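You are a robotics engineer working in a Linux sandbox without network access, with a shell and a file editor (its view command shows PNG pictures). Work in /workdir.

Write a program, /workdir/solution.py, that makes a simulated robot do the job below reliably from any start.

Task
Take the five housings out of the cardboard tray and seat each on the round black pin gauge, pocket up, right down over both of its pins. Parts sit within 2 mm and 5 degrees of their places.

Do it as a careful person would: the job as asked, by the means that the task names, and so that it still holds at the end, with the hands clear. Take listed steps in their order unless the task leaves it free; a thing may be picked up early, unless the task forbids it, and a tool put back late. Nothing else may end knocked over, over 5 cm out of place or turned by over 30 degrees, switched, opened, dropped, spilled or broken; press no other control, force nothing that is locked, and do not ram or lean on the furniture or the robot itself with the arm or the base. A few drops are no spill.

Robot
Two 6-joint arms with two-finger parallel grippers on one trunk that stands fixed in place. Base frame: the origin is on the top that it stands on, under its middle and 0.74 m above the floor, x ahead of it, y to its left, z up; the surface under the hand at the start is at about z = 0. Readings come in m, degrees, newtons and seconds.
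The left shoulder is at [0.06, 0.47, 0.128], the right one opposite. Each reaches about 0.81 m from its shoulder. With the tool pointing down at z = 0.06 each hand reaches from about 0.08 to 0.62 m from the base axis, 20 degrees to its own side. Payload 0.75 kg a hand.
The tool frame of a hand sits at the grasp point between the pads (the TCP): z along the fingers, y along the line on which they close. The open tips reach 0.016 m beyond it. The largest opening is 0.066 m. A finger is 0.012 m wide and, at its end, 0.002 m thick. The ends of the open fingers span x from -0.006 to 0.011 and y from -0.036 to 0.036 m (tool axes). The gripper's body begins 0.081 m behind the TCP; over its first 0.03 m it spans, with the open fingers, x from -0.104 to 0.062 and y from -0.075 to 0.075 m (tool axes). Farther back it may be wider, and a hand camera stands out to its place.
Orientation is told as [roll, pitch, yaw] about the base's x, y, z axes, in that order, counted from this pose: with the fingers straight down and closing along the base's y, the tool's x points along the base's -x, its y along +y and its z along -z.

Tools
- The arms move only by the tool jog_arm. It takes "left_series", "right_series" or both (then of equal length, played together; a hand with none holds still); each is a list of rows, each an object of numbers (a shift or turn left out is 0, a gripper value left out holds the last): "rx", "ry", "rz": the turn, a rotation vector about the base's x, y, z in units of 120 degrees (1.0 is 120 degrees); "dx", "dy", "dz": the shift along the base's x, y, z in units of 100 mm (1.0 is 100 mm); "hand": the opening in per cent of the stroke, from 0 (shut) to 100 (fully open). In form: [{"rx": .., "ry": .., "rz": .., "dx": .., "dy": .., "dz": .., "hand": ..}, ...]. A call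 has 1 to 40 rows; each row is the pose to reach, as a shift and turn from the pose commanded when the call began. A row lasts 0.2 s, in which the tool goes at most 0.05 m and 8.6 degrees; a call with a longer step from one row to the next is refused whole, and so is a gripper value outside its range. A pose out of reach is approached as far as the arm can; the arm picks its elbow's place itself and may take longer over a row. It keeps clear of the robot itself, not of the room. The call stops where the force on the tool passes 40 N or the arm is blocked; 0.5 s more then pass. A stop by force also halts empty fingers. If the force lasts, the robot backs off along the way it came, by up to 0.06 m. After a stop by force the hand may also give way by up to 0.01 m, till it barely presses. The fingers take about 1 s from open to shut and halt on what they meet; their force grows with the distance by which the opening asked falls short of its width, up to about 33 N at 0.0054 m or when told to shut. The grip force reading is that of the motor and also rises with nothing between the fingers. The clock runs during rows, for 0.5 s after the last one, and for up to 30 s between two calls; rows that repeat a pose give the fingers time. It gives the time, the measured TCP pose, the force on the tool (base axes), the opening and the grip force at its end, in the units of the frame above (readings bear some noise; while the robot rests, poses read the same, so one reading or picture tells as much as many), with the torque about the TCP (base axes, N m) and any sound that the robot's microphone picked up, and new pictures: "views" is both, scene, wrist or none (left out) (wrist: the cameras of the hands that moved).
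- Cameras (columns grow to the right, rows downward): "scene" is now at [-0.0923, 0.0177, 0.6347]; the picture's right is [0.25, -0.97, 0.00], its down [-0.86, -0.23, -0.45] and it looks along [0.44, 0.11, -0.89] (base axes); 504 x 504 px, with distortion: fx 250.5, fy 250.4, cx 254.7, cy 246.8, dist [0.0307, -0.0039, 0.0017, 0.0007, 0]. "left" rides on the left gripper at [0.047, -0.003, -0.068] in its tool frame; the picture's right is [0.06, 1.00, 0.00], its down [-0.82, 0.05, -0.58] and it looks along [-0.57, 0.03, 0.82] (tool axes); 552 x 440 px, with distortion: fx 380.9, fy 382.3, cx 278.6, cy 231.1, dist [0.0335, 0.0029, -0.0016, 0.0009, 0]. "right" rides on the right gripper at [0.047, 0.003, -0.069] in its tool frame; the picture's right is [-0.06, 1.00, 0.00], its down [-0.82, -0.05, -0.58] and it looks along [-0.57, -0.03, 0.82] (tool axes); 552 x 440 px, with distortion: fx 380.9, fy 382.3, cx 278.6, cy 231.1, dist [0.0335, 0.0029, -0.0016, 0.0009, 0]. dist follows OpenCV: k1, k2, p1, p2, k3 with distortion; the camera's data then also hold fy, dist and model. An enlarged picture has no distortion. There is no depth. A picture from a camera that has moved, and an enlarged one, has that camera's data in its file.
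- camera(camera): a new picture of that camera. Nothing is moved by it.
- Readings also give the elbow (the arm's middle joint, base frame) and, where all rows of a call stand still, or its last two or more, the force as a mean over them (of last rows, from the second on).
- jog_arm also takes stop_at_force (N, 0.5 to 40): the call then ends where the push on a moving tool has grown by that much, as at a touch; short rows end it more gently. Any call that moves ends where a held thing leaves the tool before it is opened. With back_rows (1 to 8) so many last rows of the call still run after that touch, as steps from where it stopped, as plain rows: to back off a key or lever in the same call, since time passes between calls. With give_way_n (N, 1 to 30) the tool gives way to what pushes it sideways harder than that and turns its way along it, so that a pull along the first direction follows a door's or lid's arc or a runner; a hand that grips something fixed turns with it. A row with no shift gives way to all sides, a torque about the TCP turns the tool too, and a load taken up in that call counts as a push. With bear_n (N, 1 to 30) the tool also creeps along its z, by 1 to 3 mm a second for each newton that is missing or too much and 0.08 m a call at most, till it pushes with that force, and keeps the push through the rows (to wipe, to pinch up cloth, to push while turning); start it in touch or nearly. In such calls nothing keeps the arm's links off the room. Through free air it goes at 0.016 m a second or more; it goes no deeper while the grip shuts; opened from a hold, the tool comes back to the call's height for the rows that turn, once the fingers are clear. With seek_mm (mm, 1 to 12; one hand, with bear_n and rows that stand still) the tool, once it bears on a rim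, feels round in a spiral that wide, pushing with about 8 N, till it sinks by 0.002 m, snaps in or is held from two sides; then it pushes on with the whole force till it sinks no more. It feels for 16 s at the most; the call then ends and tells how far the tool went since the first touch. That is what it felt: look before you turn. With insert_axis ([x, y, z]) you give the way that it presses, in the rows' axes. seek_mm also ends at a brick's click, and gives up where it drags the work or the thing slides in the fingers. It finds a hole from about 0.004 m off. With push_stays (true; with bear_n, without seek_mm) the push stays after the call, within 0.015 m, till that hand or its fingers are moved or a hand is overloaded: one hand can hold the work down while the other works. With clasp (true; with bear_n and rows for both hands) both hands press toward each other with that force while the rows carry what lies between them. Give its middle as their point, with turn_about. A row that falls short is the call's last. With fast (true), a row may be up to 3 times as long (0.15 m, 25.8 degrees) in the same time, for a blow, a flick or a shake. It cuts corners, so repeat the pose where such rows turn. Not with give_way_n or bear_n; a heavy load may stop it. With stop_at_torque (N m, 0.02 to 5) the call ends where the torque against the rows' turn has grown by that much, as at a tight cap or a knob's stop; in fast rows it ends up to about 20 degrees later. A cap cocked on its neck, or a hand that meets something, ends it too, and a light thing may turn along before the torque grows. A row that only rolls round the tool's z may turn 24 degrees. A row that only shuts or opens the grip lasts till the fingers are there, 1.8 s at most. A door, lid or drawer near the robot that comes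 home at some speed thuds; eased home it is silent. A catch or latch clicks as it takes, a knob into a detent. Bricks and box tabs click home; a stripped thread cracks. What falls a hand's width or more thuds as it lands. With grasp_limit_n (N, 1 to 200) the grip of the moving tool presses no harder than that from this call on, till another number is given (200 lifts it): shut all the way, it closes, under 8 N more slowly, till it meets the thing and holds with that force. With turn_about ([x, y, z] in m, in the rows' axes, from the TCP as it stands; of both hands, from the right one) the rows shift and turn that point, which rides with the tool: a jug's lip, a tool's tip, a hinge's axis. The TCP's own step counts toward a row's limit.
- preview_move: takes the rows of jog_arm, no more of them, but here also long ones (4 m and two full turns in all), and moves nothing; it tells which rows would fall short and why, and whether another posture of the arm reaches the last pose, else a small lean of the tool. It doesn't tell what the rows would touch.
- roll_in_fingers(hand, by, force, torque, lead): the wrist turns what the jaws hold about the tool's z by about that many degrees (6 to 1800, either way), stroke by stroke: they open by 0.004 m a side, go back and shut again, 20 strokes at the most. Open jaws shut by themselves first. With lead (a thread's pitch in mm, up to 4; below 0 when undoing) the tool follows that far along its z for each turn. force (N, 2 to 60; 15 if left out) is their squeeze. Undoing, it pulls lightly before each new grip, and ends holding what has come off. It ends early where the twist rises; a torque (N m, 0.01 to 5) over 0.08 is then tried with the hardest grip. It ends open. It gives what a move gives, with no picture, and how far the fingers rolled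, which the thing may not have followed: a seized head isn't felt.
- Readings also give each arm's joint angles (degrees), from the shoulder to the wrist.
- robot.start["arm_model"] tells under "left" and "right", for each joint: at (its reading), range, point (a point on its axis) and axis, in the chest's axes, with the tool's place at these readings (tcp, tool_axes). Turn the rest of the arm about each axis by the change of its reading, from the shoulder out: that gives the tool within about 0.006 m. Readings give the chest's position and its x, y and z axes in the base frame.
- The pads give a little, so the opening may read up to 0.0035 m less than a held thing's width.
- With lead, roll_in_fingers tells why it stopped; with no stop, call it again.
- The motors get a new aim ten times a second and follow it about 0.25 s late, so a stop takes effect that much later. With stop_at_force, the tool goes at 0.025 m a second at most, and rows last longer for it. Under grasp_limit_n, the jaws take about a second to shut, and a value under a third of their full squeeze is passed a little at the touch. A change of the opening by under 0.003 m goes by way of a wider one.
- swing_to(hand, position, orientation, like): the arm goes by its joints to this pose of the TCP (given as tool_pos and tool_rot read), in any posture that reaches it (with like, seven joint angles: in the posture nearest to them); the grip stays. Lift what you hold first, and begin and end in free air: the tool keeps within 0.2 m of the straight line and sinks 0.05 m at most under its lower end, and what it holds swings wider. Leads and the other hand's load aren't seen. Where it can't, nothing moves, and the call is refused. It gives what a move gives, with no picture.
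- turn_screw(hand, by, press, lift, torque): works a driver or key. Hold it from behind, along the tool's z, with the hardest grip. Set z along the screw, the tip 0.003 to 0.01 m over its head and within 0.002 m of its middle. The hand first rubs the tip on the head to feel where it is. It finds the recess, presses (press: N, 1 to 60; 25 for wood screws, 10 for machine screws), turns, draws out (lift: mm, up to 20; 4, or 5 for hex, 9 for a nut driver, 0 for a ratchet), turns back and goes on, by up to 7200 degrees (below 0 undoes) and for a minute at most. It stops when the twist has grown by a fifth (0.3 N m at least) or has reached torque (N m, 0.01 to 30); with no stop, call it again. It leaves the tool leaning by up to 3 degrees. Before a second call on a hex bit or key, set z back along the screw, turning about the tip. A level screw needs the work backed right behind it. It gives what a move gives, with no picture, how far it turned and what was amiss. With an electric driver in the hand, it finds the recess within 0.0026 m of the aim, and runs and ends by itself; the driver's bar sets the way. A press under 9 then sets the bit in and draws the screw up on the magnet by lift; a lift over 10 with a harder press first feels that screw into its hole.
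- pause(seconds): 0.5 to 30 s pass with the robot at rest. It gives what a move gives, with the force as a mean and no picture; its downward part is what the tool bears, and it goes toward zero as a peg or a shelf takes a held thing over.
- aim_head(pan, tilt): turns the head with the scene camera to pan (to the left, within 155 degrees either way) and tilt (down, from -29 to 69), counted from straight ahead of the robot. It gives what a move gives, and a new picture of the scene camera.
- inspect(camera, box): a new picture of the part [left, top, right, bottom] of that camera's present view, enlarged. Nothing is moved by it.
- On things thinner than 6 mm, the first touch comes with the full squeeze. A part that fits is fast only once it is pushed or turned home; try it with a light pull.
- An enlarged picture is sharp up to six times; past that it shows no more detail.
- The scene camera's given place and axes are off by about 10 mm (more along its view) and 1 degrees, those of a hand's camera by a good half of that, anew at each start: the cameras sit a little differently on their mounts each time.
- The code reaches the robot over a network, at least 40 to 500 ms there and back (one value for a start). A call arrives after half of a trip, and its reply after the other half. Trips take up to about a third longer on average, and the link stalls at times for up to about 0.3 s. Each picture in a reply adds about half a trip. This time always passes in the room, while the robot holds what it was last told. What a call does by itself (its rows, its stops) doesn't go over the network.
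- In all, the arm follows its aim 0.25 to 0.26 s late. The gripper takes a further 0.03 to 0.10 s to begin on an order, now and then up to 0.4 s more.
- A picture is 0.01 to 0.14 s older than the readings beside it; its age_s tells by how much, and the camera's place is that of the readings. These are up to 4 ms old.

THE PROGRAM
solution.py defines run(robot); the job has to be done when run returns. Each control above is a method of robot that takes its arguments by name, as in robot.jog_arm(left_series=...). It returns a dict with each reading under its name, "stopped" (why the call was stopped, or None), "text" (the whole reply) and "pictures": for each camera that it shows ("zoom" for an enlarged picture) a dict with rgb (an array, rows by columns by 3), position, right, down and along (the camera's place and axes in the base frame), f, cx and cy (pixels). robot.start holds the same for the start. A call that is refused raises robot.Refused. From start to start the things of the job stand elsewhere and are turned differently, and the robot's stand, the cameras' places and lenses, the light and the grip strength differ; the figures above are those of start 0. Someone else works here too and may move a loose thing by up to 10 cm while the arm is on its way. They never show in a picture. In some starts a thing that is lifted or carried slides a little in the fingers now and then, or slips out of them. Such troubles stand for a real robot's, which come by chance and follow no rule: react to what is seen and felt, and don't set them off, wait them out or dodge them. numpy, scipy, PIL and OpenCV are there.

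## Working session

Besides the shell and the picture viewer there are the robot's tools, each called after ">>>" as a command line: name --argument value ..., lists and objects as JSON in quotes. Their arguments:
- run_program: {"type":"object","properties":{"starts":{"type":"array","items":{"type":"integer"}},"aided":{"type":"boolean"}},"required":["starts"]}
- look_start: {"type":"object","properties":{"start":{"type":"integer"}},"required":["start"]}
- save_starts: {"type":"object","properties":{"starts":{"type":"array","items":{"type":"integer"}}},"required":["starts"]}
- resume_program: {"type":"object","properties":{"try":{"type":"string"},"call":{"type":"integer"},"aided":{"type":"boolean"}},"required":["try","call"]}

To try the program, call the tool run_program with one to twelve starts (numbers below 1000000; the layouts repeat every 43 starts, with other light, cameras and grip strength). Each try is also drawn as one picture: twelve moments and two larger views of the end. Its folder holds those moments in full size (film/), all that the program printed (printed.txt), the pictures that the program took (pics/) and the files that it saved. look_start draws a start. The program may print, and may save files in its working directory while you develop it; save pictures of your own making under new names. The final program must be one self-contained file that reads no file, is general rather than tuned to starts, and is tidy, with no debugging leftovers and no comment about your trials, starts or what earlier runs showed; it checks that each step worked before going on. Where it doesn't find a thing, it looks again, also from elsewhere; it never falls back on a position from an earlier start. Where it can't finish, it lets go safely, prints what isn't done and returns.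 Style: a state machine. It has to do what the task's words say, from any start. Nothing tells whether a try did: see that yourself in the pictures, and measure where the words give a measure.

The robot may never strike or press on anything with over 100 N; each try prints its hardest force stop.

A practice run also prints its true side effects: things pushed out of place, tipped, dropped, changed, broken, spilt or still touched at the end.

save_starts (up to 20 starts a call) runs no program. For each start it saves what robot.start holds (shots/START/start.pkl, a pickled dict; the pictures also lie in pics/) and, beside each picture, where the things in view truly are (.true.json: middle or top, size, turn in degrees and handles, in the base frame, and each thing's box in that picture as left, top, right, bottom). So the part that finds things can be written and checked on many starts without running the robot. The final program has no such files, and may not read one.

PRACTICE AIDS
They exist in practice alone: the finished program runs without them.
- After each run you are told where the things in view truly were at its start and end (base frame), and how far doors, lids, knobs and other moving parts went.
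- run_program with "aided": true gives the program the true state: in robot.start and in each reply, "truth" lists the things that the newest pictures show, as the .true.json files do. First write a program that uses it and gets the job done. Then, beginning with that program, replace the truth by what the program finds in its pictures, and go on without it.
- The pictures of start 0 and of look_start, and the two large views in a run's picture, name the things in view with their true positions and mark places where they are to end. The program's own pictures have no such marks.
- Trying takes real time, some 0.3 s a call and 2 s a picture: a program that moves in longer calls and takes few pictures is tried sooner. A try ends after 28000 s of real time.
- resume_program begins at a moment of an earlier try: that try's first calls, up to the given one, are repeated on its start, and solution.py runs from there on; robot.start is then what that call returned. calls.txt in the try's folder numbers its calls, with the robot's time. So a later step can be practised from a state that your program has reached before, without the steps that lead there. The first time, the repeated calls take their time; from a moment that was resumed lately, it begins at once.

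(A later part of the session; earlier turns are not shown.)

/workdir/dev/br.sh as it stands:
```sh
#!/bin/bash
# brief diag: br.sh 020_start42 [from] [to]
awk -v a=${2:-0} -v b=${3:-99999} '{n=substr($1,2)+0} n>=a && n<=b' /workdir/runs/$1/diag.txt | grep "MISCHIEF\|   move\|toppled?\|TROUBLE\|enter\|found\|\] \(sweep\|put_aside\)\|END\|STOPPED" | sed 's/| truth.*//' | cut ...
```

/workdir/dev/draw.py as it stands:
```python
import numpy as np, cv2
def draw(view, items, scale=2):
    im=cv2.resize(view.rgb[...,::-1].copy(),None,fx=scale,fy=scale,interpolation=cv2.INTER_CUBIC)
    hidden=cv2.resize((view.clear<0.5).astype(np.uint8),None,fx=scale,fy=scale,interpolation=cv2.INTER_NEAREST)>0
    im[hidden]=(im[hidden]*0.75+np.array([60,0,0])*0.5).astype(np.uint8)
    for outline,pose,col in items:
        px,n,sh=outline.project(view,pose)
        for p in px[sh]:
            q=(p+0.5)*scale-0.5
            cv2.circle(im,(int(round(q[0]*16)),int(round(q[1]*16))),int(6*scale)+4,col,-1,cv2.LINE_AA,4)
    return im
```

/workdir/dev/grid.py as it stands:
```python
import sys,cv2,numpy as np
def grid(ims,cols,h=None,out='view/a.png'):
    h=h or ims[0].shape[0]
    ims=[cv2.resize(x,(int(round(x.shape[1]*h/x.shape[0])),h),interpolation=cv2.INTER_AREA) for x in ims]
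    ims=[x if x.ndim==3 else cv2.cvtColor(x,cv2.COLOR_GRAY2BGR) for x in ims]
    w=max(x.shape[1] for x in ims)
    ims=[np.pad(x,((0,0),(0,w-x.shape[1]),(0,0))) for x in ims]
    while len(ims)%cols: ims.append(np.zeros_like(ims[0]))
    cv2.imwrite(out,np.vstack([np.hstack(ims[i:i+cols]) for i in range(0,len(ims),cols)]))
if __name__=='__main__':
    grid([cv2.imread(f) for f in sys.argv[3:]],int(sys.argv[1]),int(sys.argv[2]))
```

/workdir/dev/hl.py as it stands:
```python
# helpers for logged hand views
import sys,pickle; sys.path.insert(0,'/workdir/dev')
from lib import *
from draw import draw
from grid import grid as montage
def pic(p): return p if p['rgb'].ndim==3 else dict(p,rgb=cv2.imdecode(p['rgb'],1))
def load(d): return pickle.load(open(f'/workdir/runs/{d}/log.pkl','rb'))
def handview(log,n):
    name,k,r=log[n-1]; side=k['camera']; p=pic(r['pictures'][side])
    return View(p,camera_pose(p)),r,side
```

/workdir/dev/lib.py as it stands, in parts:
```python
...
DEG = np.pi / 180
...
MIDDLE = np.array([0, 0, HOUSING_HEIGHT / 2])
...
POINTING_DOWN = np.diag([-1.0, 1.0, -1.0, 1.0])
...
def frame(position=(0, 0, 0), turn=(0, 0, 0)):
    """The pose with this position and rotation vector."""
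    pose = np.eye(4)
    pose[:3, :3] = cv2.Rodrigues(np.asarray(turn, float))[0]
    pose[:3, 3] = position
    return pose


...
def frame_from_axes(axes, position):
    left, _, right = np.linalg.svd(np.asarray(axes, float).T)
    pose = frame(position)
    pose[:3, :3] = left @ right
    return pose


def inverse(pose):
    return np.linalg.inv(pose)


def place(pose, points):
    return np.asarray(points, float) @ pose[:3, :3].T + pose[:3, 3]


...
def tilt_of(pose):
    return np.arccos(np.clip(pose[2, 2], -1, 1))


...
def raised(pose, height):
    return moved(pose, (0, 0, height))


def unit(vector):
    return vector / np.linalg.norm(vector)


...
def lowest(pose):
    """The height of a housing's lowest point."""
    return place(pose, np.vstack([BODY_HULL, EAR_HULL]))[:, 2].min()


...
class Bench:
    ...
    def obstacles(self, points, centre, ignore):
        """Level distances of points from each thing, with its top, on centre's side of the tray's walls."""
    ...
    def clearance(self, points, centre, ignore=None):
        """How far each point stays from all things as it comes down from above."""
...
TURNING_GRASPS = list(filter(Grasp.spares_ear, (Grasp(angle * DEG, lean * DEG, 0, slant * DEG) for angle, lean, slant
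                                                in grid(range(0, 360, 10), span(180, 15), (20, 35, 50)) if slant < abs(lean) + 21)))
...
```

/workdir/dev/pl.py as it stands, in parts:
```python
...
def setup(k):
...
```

```bash
cd /workdir && cat > dev/t10.py <<'EOF'
from hl import *
ims=[cv2.imread('/workdir/runs/021_start69/ov/0195.jpg')[...,::-1], cv2.imread('/workdir/runs/021_start69/ov/0321.jpg')[...,::-1], cv2.imread('/workdir/runs/021_start68/ov/0384.jpg')[...,::-1], cv2.imread('/workdir/runs/021_start75/ov/0227.jpg')[...,::-1]]
montage(ims,2,440,'/workdir/view/a.png')
EOF
cd dev && python t10.py; cd ..; dev/br.sh 021_start73 360 | head -40; dev/br.sh 021_start68 487 | grep -v "found \[\]" | tail -32
```

```text
[362]     toppled? [ 0.238 -0.193  0.025] (235.5,-199.2,28.7 y-13.2 t22.3) q0.88 n [0.28 0.25 0.93] x [ 0.94 -0.26 -0.22]
[393]     enter (228.1,-205.9,17.6 y-36.4 t0.2) [-0.1,0.3,0.1,-0.1,0.2,-0.4]
[399]    move left (363.2,183.6,3.0 y-110.9 t0.0) diam 135 0 merit 11.3 -> (150.0,-20.0,0.0 y75.0 t0.0) None
[402]     found ['(364.1,181.0,3.7 y-111.3 t0.8) q0.90']
[428]    move right (160.3,-23.3,0.0 y75.0 t0.0) diam 0 0 merit 12.0 -> (350.6,-246.1,17.5 y180.0 t0.0) 0
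[431]     found ['(163.5,-21.9,1.5 y74.9 t0.5) q0.89']
[463]     enter (350.6,-246.1,17.8 y179.8 t0.6) [0.0,-0.0,0.3,-0.6,-0.0,-0.2]
[469]    move left (293.7,253.2,3.0 y-15.9 t0.0) diam -30 0 merit 12.0 -> (150.0,-20.0,0.0 y75.0 t0.0) None
[472]     found ['(293.1,252.8,4.4 y-16.2 t0.9) q0.87']
[489] STOPPED stopped in row 29 (left hand): the held thing left the tool; the commanded pose is now the measured one
[489] TROUBLE carry Trouble('the left arm stopped: stopped in row 29 (left hand): the held thing left the tool; the commanded pose is now the measured
[497]    move left (26.8,60.7,0.0 y111.0 t0.0) diam 135 15 merit 3.8 -> (150.0,20.0,0.0 y120.0 t0.0) None
[500]     found ['(21.7,63.6,-0.7 y111.0 t3.5) q0.84']
[511] TROUBLE take Trouble('the housing is no longer where it was') 
[515]    move left (26.8,60.4,0.0 y110.9 t0.0) diam 135 0 merit 2.7 -> (330.0,0.0,3.0 y75.0 t0.0) None
[518]     found []
[518] TROUBLE approach Trouble('the housing is not where it was') 
[522]    move left (26.7,60.5,0.0 y110.9 t0.0) pinch 60 0 merit 1.8 -> (330.0,0.0,3.0 y75.0 t0.0) None
[524]     found []
[524] TROUBLE approach Trouble('the housing is not where it was') 
[528]    move left (26.7,60.5,0.0 y110.9 t0.0) pinch 45 15 merit 0.4 -> (330.0,0.0,3.0 y105.0 t0.0) None
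[531]     found ['(25.7,77.9,-10.1 y109.0 t2.9) q0.80']
[532] TROUBLE approach Refused('row 16 steps farther than a row can; nothing moved') 
[533] TROUBLE survey Refused('row 16 steps farther than a row can; nothing moved') 
[534] TROUBLE survey Refused('row 16 steps farther than a row can; nothing moved') 
[535] TROUBLE survey Refused('row 16 steps farther than a row can; nothing moved') 
[536] TROUBLE survey Refused('row 16 steps farther than a row can; nothing moved') 
[537] TROUBLE survey Refused('row 16 steps farther than a row can; nothing moved') 
[538] TROUBLE survey Refused('row 16 steps farther than a row can; nothing moved') 
[539] TROUBLE survey Refused('row 16 steps farther than a row can; nothing moved') 
[540] TROUBLE survey Refused('row 16 steps farther than a row can; nothing moved') 
[541] TROUBLE survey Refused('row 16 steps farther than a row can; nothing moved') 
[542] TROUBLE survey Refused('row 16 steps farther than a row can; nothing moved') 
[543] TROUBLE survey Refused('row 16 steps farther than a row can; nothing moved') 
[544] TROUBLE survey Refused('row 16 steps farther than a row can; nothing moved') 
[545] TROUBLE survey Refused('row 16 steps farther than a row can; nothing moved') 
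[546] TROUBLE survey Refused('row 16 steps farther than a row can; nothing moved') 
[547] TROUBLE survey Refused('row 16 steps farther than a row can; nothing moved') 
[548] TROUBLE survey Refused('row 16 steps farther than a row can; nothing moved') 
[549] TROUBLE survey Refused('row 16 steps farther than a row can; nothing moved') 
[498]     found ['(274.2,-196.9,17.8 y-35.6 t0.8) q0.84']
[498]     toppled? [ 0.253 -0.083  0.025] (277.4,-87.7,22.7 y56.7 t59.1) q0.47 n [-0.04  0.86  0.51] x [ 0.57  0.44 -0.69]
[498]     toppled? [ 0.299 -0.156  0.025] (268.8,-198.0,46.4 y-44.9 t151.7) q0.36 n [ 0.31  0.36 -0.88] x [ 0.79 -0.62  0.03]
[498]     toppled? [ 0.26  -0.118  0.025] (276.9,-88.8,24.5 y45.3 t59.3) q0.50 n [-0.04  0.86  0.51] x [ 0.72  0.38 -0.58]
[506]     found ['(349.3,-301.0,16.9 y109.0 t3.2) q0.87', '(394.2,-237.0,17.7 y-179.1 t0.6) q0.84']
[506]     toppled? [ 0.338 -0.214  0.025] (382.2,-248.3,44.2 y-103.3 t155.4) q0.27 n [-0.33 -0.25 -0.91] x [ 0.94 -0.1  -0.32]
[506]     toppled? [ 0.396 -0.282  0.025] (387.8,-256.9,46.7 y152.9 t107.7) q0.46 n [ 0.26  0.92 -0.3 ] x [-0.96  0.21 -0.19]
[508]     found ['(272.5,-276.3,17.9 y36.8 t0.3) q0.85', '(266.3,-204.2,27.4 y-36.5 t3.5) q0.71', '(368.7,-292.0,-6.1 y109.3 t8.3) q0.65']
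[508]     toppled? [ 0.241 -0.239  0.025] (265.2,-286.6,48.6 y-116.6 t132.7) q0.33 n [ 0.43  0.6  -0.68] x [0.52 0.45 0.73]
[508]     toppled? [ 0.329 -0.215  0.025] (340.7,-242.0,44.7 y15.2 t149.1) q0.29 n [ 0.37  0.36 -0.86] x [-0.2  -0.87 -0.45]
[508]     toppled? [ 0.303 -0.315  0.025] (259.7,-283.0,46.9 y-173.9 t118.7) q0.40 n [ 0.87  0.09 -0.48] x [0.48 0.05 0.88]
[512]     toppled? [ 0.346 -0.383  0.025] (337.5,-378.1,26.8 y95.8 t158.1) q0.18 n [ 0.12  0.35 -0.93] x [-0.68 -0.65 -0.34]
[516]     toppled? [ 0.537 -0.364  0.025] (547.6,-348.0,28.6 y-156.0 t111.0) q0.44 n [-0.93  0.03 -0.36] x [ 0.31 -0.45 -0.84]
[517] TROUBLE sweep Trouble('a housing is missing') 
[538]     toppled? [0.308 0.063 0.025] (278.0,33.0,32.5 y-160.6 t114.2) q0.13 n [-0.84  0.36 -0.41] x [ 0.01 -0.74 -0.67]
[538] sweep t=1714
[546]     toppled? [0.402 0.34  0.025] (425.2,344.2,27.1 y-60.3 t63.7) q0.37 n [0.87 0.21 0.44] x [ 0.34 -0.9  -0.25]
[549]     toppled? [ 0.288 -0.034  0.025] (283.6,-72.4,26.5 y108.2 t80.6) q0.35 n [0.08 0.98 0.16] x [-0.37  0.18 -0.91]
[552]     toppled? [0.061 0.148 0.025] (65.6,161.4,24.9 y165.7 t162.0) q0.10 n [-0.23 -0.21 -0.95] x [-0.18  0.97 -0.17]
[556]     toppled? [0.45  0.392 0.025] (413.8,378.1,30.6 y163.9 t118.8) q0.48 n [-0.05  0.87 -0.48] x [-0.93 -0.22 -0.29]
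[556]     toppled? [0.425 0.374 0.025] (441.1,372.0,31.6 y-112.6 t107.5) q0.46 n [-0.92 -0.25 -0.3 ] x [ 0.39 -0.71 -0.59]
[558]     toppled? [0.238 0.387 0.025] (260.5,371.4,28.3 y69.1 t148.1) q0.54 n [ 0.21  0.48 -0.85] x [-0.39 -0.75 -0.53]
[558]     toppled? [0.286 0.443 0.025] (259.7,393.3,30.6 y111.4 t121.9) q0.31 n [-0.07  0.85 -0.53] x [-0.25 -0.53 -0.81]
[561]     found ['(404.8,-239.4,-8.3 y174.8 t3.0) q0.55']
[561]     toppled? [ 0.379 -0.169  0.025] (393.2,-184.2,42.6 y133.5 t90.5) q0.62 n [ 0.26  0.97 -0.01] x [-0.82  0.21 -0.53]
[561]     enter (393.2,-184.2,42.6 y133.5 t90.5) [43.9,-11.9,25.1,-74.6,-74.0,-89.8]
[561]    move right (393.2,-184.2,42.6 y133.5 t90.5) diam 310 -90 merit 10.2 -> (134.6,-209.5,18.5 y45.0 t40.0) None
[563]     toppled? [ 0.377 -0.163  0.025] (393.2,-184.5,42.7 y134.7 t90.1) q0.60 n [ 0.25  0.97 -0.  ] x [-0.83  0.22 -0.51]
[590]    move right (136.1,-210.0,0.0 y49.5 t0.0) diam 0 0 merit 11.8 -> (349.3,-172.3,17.5 y-107.4 t0.0) 1
[593]     found ['(137.5,-207.6,-0.9 y49.8 t1.1) q0.88']
[623]     enter (349.4,-172.2,17.8 y-107.2 t1.2) [0.2,0.1,0.3,-0.6,-1.0,0.1]
[627] END cpu 1030 patience 12 placed 5 t 2086.9
```

View /workdir/view/a.png

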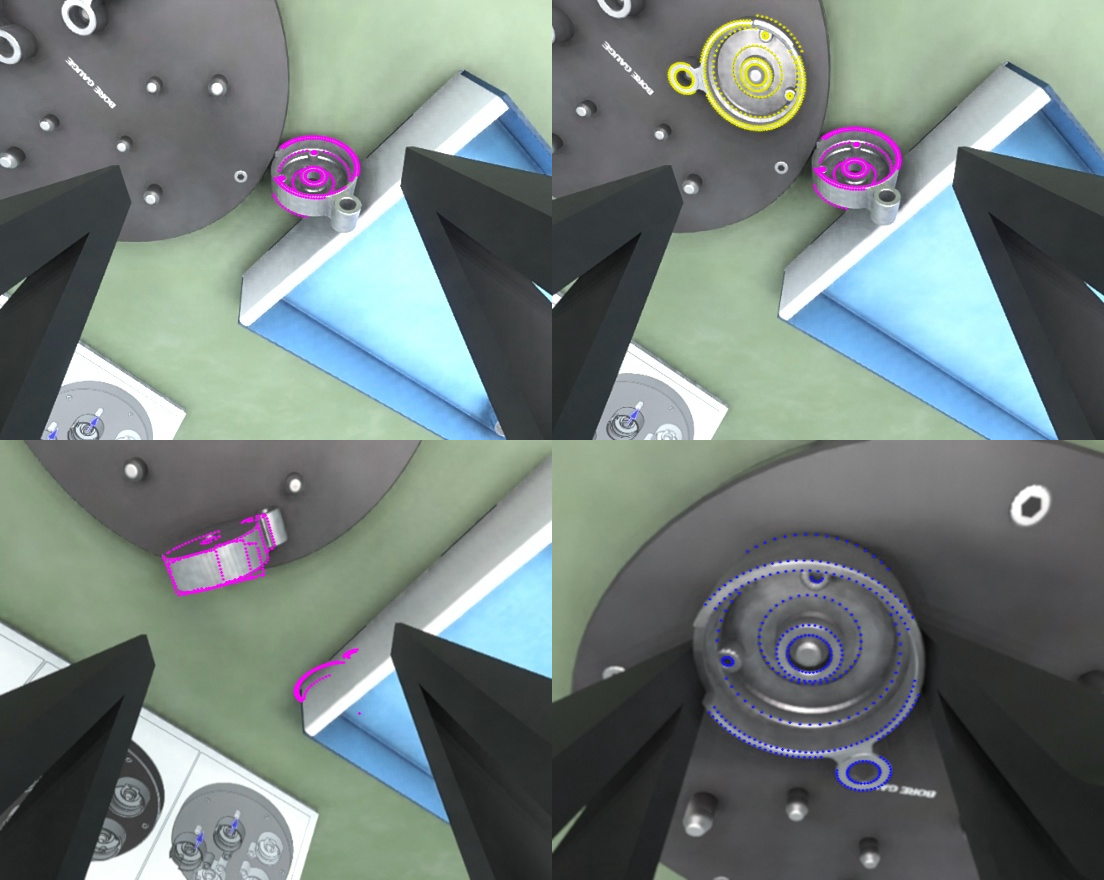

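```bash
cd /workdir && cat > dev/t11.py <<'EOF'
from hl import *
start, log = load('021_start73')
for n in range(497, len(log)+1):
    name,k,r = log[n-1]
    if 'left_joint angles' in r and name in('jog_arm','swing_to'):
        rows = k.get('left_series')
        print(n, name, len(rows) if rows else '', r['left_tool_pos'], r['left_tool_rot'], r['left_joint angles'], r['left_contact_force'], [ (kk, str(v)[:90]) for kk,v in r.items() if 'reach' in kk])
EOF
cd dev && python t11.py | cut -c1-330; sed -n 1,40p pl.py
```

```text
498 jog_arm 3 [0.2954, 0.4614, 0.2177] [2.4, -1.5, -0.3] [4.2, -24.3, 0.0, 116.0, -2.5, 87.0, 4.0] [1.2, 0.8, -0.3] []
499 jog_arm 30 [0.0267, 0.0559, 0.1247] [3.1, 14.0, -110.9] [97.6, 21.8, 0.0, 81.0, -6.2, 90.2, -13.1] [1.7, 12.0, -2.7] [('left hand out of reach, approached as far as the arm can', "row 26 (row 26: the arm would meet the robot's body; short by 0.013 m and 3.0 degrees)")]
501 jog_arm 3 [0.0265, 0.055, 0.1252] [3.0, 14.1, -111.2] [97.6, 22.0, 0.0, 80.6, -6.2, 90.5, -13.4] [1.3, 9.5, -2.3] []
502 jog_arm 12 [0.0289, 0.0624, 0.116] [2.8, 15.4, -110.1] [97.3, 22.0, 0.0, 82.6, -6.1, 89.9, -12.4] [-0.1, -8.5, 2.5] [('left hand out of reach, approached as far as the arm can', "row 2 (row 2: the arm would meet the robot's body; short by 0.008 m and 0.0 degrees)")]
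503 jog_arm 15 [0.0356, 0.0692, 0.1184] [2.2, 17.5, -108.8] [96.4, 22.0, 0.0, 82.5, -5.9, 92.2, -12.1] [-0.8, -5.1, 3.3] [('left hand out of reach, approached as far as the arm can', "row 9 (row 9: the arm would meet the robot's body; short by 0.005 m and 1.0 degrees)")]
504 jog_arm 18 [0.0405, 0.076, 0.1165] [1.8, 20.0, -108.2] [95.8, 22.5, 0.0, 82.7, -6.0, 94.1, -12.1] [0.0, -2.9, 4.3] [('left hand out of reach, approached as far as the arm can', "row 12 (row 12: the arm would meet the robot's body; short by 0.003 m and 1.0 degrees)")]
505 jog_arm 20 [0.0465, 0.0846, 0.1105] [1.3, 24.2, -107.8] [95.3, 24.0, 0.0, 82.5, -6.4, 96.9, -12.2] [1.5, -0.1, 2.2] [('left hand out of reach, approached as far as the arm can', "row 14 (row 14: the arm would meet the robot's body; short by 0.006 m and 1.0 degrees)")]
507 jog_arm 18 [0.0631, 0.1021, 0.0904] [1.6, 31.7, -105.2] [93.7, 27.0, 0.0, 84.2, -7.8, 99.7, -11.3] [1.2, -1.7, 2.7] [('left hand out of reach, approached as far as the arm can', "row 10 (row 10: the arm would meet the robot's body; short by 0.005 m and 1.0 degrees)")]
508 jog_arm 32 [0.0632, 0.1138, 0.0993] [0.2, 35.7, -105.0] [93.4, 27.0, 0.0, 83.9, -7.2, 104.2, -11.3] [-0.4, -11.0, 0.0] [('left hand out of reach, approached as far as the arm can', "row 25 (row 25: the arm would meet the robot's body; short by 0.006 m and 1.0 degrees)")]
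509 jog_arm 36 [0.0653, 0.1255, 0.1053] [-0.3, 39.4, -105.3] [93.3, 26.8, 0.0, 84.5, -7.6, 107.4, -11.6] [0.4, 1.4, -2.5] [('left hand out of reach, approached as far as the arm can', "row 29 (row 29: the arm would meet the robot's body; short by 0.003 m and 1.0 degrees)")]
510 jog_arm 40 [0.1165, 0.1906, 0.1439] [0.1, 62.2, -95.5] [85.1, 26.6, 0.0, 89.6, -11.4, 125.1, -11.5] [0.7, -11.2, -3.4] [('left hand out of reach, approached as far as the arm can', 'row 4 (row 4: joint 5 at its end (1 is at the shoulder); short by 0.006 m and 2.0 degrees)')]
512 jog_arm 29 [0.12, 0.1944, 0.1442] [0.6, 63.1, -94.6] [84.5, 26.5, 0.0, 90.3, -11.8, 125.3, -11.5] [0.6, -11.3, -3.8] [('left hand out of reach, approached as far as the arm can', 'row 1 (row 1: joint 5 at its end (1 is at the shoulder); short by 0.028 m and 7.0 degrees)')]
516 jog_arm 3 [0.1204, 0.1955, 0.1457] [0.6, 63.3, -94.5] [84.4, 26.4, 0.0, 90.4, -11.8, 125.5, -11.5] [1.4, -6.4, -3.7] []
517 jog_arm 31 [0.1223, 0.1902, 0.1485] [-3.3, 62.3, -101.0] [85.0, 26.4, 0.0, 89.2, -13.4, 125.6, -15.4] [-0.2, 8.4, -1.1] [('left hand out of reach, approached as far as the arm can', 'row 1 (row 1: joint 5 at its end (1 is at the shoulder); short by 0.011 m and 4.0 degrees)')]
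519 jog_arm 29 [0.124, 0.19, 0.1488] [-2.5, 62.4, -100.5] [84.9, 26.4, 0.0, 89.1, -13.9, 125.6, -15.5] [-0.6, -1.5, 3.0] [('left hand out of reach, approached as far as the arm can', 'row 1 (row 1: joint 5 at its end (1 is at the shoulder); short by 0.018 m and 6.0 degrees)')]
523 jog_arm 30 [0.1255, 0.1849, 0.1444] [-7.2, 63.0, -107.7] [85.6, 27.7, 0.0, 88.2, -15.5, 125.6, -19.3] [-0.8, 11.3, 0.2] [('left hand out of reach, approached as far as the arm can', 'row 1 (row 1: joint 5 at its end (1 is at the shoulder); short by 0.011 m and 4.0 degrees)')]
525 jog_arm 36 [0.1334, 0.1896, 0.1398] [-5.7, 65.5, -106.9] [85.1, 28.6, 0.0, 89.4, -17.6, 125.6, -19.6] [-0.5, -1.6, 3.1] [('left hand out of reach, approached as far as the arm can', 'row 1 (row 1: joint 5 at its end (1 is at the shoulder); short by 0.011 m and 4.0 degrees)')]
529 jog_arm 40 [0.1352, 0.1769, 0.1331] [-15.4, 66.0, -122.4] [86.9, 31.3, 0.0, 87.0, -21.3, 125.6, -27.1] [-0.2, 11.2, 1.1] [('left hand out of reach, approached as far as the arm can', 'row 2 (row 2: joint 5 at its end (1 is at the shoulder); short by 0.021 m and 8.0 degrees)')]
530 jog_arm 16 [0.1016, 0.1421, 0.1184] [-29.3, 46.9, -73.5] [67.9, 26.4, 0.0, 89.9, 26.9, 110.4, 5.8] [-5.7, 9.2, -0.4] []
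from hl import *
import json,glob,time
np.set_printoptions(precision=3,suppress=True,linewidth=200)
G=pickle.load(open('/workdir/dev/gauges.pkl','rb')) if glob.glob('/workdir/dev/gauges.pkl') else {}
class Fake:
    def __init__(s,st): s.start=st
def setup(k):
    st=pickle.load(open(f'/workdir/shots/{k}/start.pkl','rb')); p=st['pictures']['scene']
    T=json.load(open(f'/workdir/shots/{k}/pics/000_scene.true.json'))['things']
    arms=[Arm(Fake(st),s) for s in('left','right')]
    b=Bench([a.chain.shoulder for a in arms])
    if k not in G:
        v=View(p,camera_pose(p)); G[k]=find_discs(v,TABLE_LOW,TABLE_HIGH)[0]; pickle.dump(G,open('/workdir/dev/gauges.pkl','wb'))
    b.gauge=level_frame(G[k],0.3*k)
    t=[x for x in T if 'tray' in x['name']][0]; b.tray=level_frame((*t['centre'][:2],0),t['yaw']*DEG)
    b.loose=[level_frame((*x['centre'][:2],x['foot_top_z'][0]),x['yaw']*DEG)@frame((-0.0078,0,0)) for x in T if 'hous' in x['name']]
    xs,ys=(np.arange(a,c,b.MAP_STEP) for a,c in zip(TABLE_LOW,TABLE_HIGH)); pts=grid(xs,ys,[0]).reshape(len(xs),len(ys),3)
    wall=-1 if k==1 else 1
    foreign=pts[...,1]*wall>0.54
    lf=[x for x in T if 'leaf' in x['name']]; leaf=None
    if lf:
        leaf=level_frame((*lf[0]['centre'][:2],0),lf[0]['yaw']*DEG); foreign|=box_distance(place(inverse(leaf),pts),np.array([0.21,0.0965]))<0
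    b.clutter=(ndimage.distance_transform_edt(~foreign)-ndimage.distance_transform_edt(foreign))*b.MAP_STEP
    for a in arms: a.chain.limit=0.575 if a.chain.shoulder[1]*wall>0 else 0.73
    seater=min(arms,key=lambda a:np.linalg.norm(a.chain.shoulder-b.gauge[:3,3]))
    return b,arms,seater,leaf
if __name__=='__main__':
  for k in map(int,sys.argv[1:]):
    b,arms,seater,leaf=setup(k); txt=f'{k}: g{b.gauge[:2,3]} '
    while b.loose:
        options=[(h,plan_seating(b,seater,h)) for h in b.loose]; options.sort(key=lambda o:(not o[1],spacing(o[0],b.gauge)))
        for h,m in options:
            for a in sorted(arms,key=lambda a:np.linalg.norm(a.chain.shoulder-h[:3,3])): m=m or plan_relay(b,a,seater,h)
            if m: break
        if not m: txt+=f' STUCK {[h[:2,3] for h in b.loose]}'; break
        me=m.grasp.merit(b,m.arm,h,h); b.forget(h)
        if m.station is None: b.loose.append(m.goal); txt+=f" {m.arm.side[0]}{'p' if m.grasp.pinch else 'd'}{round(m.grasp.lean/DEG) or ''}({me*1e3:.0f},e{m.arm.chain.elbow_room(h@m.grasp.grip@frame((0.012,0,-0.1)))*1e3:.0f})"
        else: b.placed[m.station]=m.goal; txt+=' S'
    print(txt,flush=True)
```

```bash
cd /workdir && cat > dev/t12.py <<'EOF'
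from hl import *
import pl, collections
np.set_printoptions(precision=3,suppress=True,linewidth=200)
def scene(run, n, layout):
    start, log = load(run); views = pickle.load(open(f'/workdir/runs/{run}/views.pkl','rb'))
    v = [v for v in views if v['n']==n][0]
    b, arms, seater, leaf = pl.setup(layout)
    b.gauge, b.tray, b.placed, b.loose = v['gauge'], v['tray'], v['placed'], v['loose']
    return b, arms, seater
def pose_of(p, n, x): 
    n=unit(np.array(n,float)); x=np.array(x,float); return frame_from_axes([x, np.cross(n,x), n], np.array(p)/1e3)
def why(g, bench, arm, housing):
    grip, floor = housing @ g.grip, lowest(housing)
    slant, fingers, body = tilt_of(grip @ POINTING_DOWN), place(grip, g.fingers), place(grip, g.body)
    if slant > 52*DEG: return 'slant', 0
    if fingers[:,2].min() < floor+0.001 or body[:,2].min() < floor+0.025: return 'floor', 0
    r = min(map(arm.chain.reserve, (grip, raised(grip, 0.085), grip @ frame((0, 0, -0.085)))))
    if r<0: return 'reserve', r
    pts=np.vstack([fingers, body]); gaps = bench.clearance(pts, place(housing, MIDDLE), housing)
    d,t = bench.obstacles(pts, place(housing, MIDDLE), housing)
    i = gaps.argmin()
    return 'gap', (round(gaps[:len(fingers)].min()*1e3,1), round(gaps[len(fingers):].min()*1e3,1), int(d[:,i].argmin()), round(slant/DEG))
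if __name__=='__main__':
    b, arms, seater = scene('021_start69', 321, 69%43)
    h = pose_of((261.4,-108.4,23.4), (-0.54,-0.78,0.32), (-0.19,0.48,0.86)); b.loose.append(h)
    print(place(inverse(b.tray), place(h,MIDDLE)), lowest(h))
    for a in arms:
        c=collections.Counter(); best=[]
        for g in TURNING_GRASPS:
            w,v = why(g,b,a,h); c[w]+=1
            if w=='gap': best.append((v, round(g.angle/DEG), round(g.lean/DEG)))
        print(a.side, c, sorted(set(best))[::-1][:8])
    print(sorted(set((round(g.angle/DEG), round(g.lean/DEG)) for g in TURNING_GRASPS if g.angle<40*DEG and abs(g.lean)<100*DEG)))
EOF
cd dev && python t12.py
```

```text
[-0.009 -0.255  0.026] -0.0005559368937206842
left Counter({'slant': 1099, 'reserve': 120, 'gap': 42, 'floor': 27}) [((np.float64(-24.0), np.float64(-2.0), 0, 43), 200, -60), ((np.float64(-34.0), np.float64(27.7), 0, 24), 170, -90), ((np.float64(-34.8), np.float64(28.2), 0, 24), 180, -75), ((np.float64(-35.8), np.float64(-20.5), 0, 43), 200, -75), ((np.float64(-37.5), np.float64(12.8), 0, 34), 160, -105), ((np.float64(-40.2), np.float64(27.4), 0, 24), 0, 75), ((np.float64(-40.7), np.float64(9.2), 0, 34), 190, -75), ((np.float64(-45.2), np.float64(20.7), 0, 24), 350, 90)]
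right Counter({'slant': 1099, 'reserve': 99, 'gap': 63, 'floor': 27}) [((np.float64(-12.3), np.float64(55.2), 0, 12), 340, 60), ((np.float64(-12.6), np.float64(27.5), 0, 34), 180, -45), ((np.float64(-17.6), np.float64(27.5), 0, 34), 0, 45), ((np.float64(-18.5), np.float64(42.7), 0, 18), 350, 60), ((np.float64(-21.5), np.float64(31.0), 0, 26), 180, -60), ((np.float64(-22.4), np.float64(60.1), 0, 6), 340, 75), ((np.float64(-23.5), np.float64(44.9), 0, 15), 350, 75), ((np.float64(-24.0), np.float64(-2.0), 0, 43), 200, -60)]
[(0, -90), (0, -75), (0, -60), (0, -45), (0, -30), (0, -15), (0, 0), (0, 15), (0, 30), (0, 45), (0, 60), (0, 75), (0, 90), (10, -90), (10, -75), (10, -60), (10, -45), (10, -30), (10, -15), (10, 0), (10, 15), (10, 30), (10, 45), (10, 60), (10, 75), (10, 90), (20, -90), (20, -75), (20, -60), (20, -45), (20, -30), (20, -15), (20, 0), (20, 15), (20, 30), (20, 45), (20, 60), (20, 75), (20, 90), (30, -90), (30, -75), (30, -60), (30, -45), (30, -30), (30, -15), (30, 0), (30, 15), (30, 30)]
```

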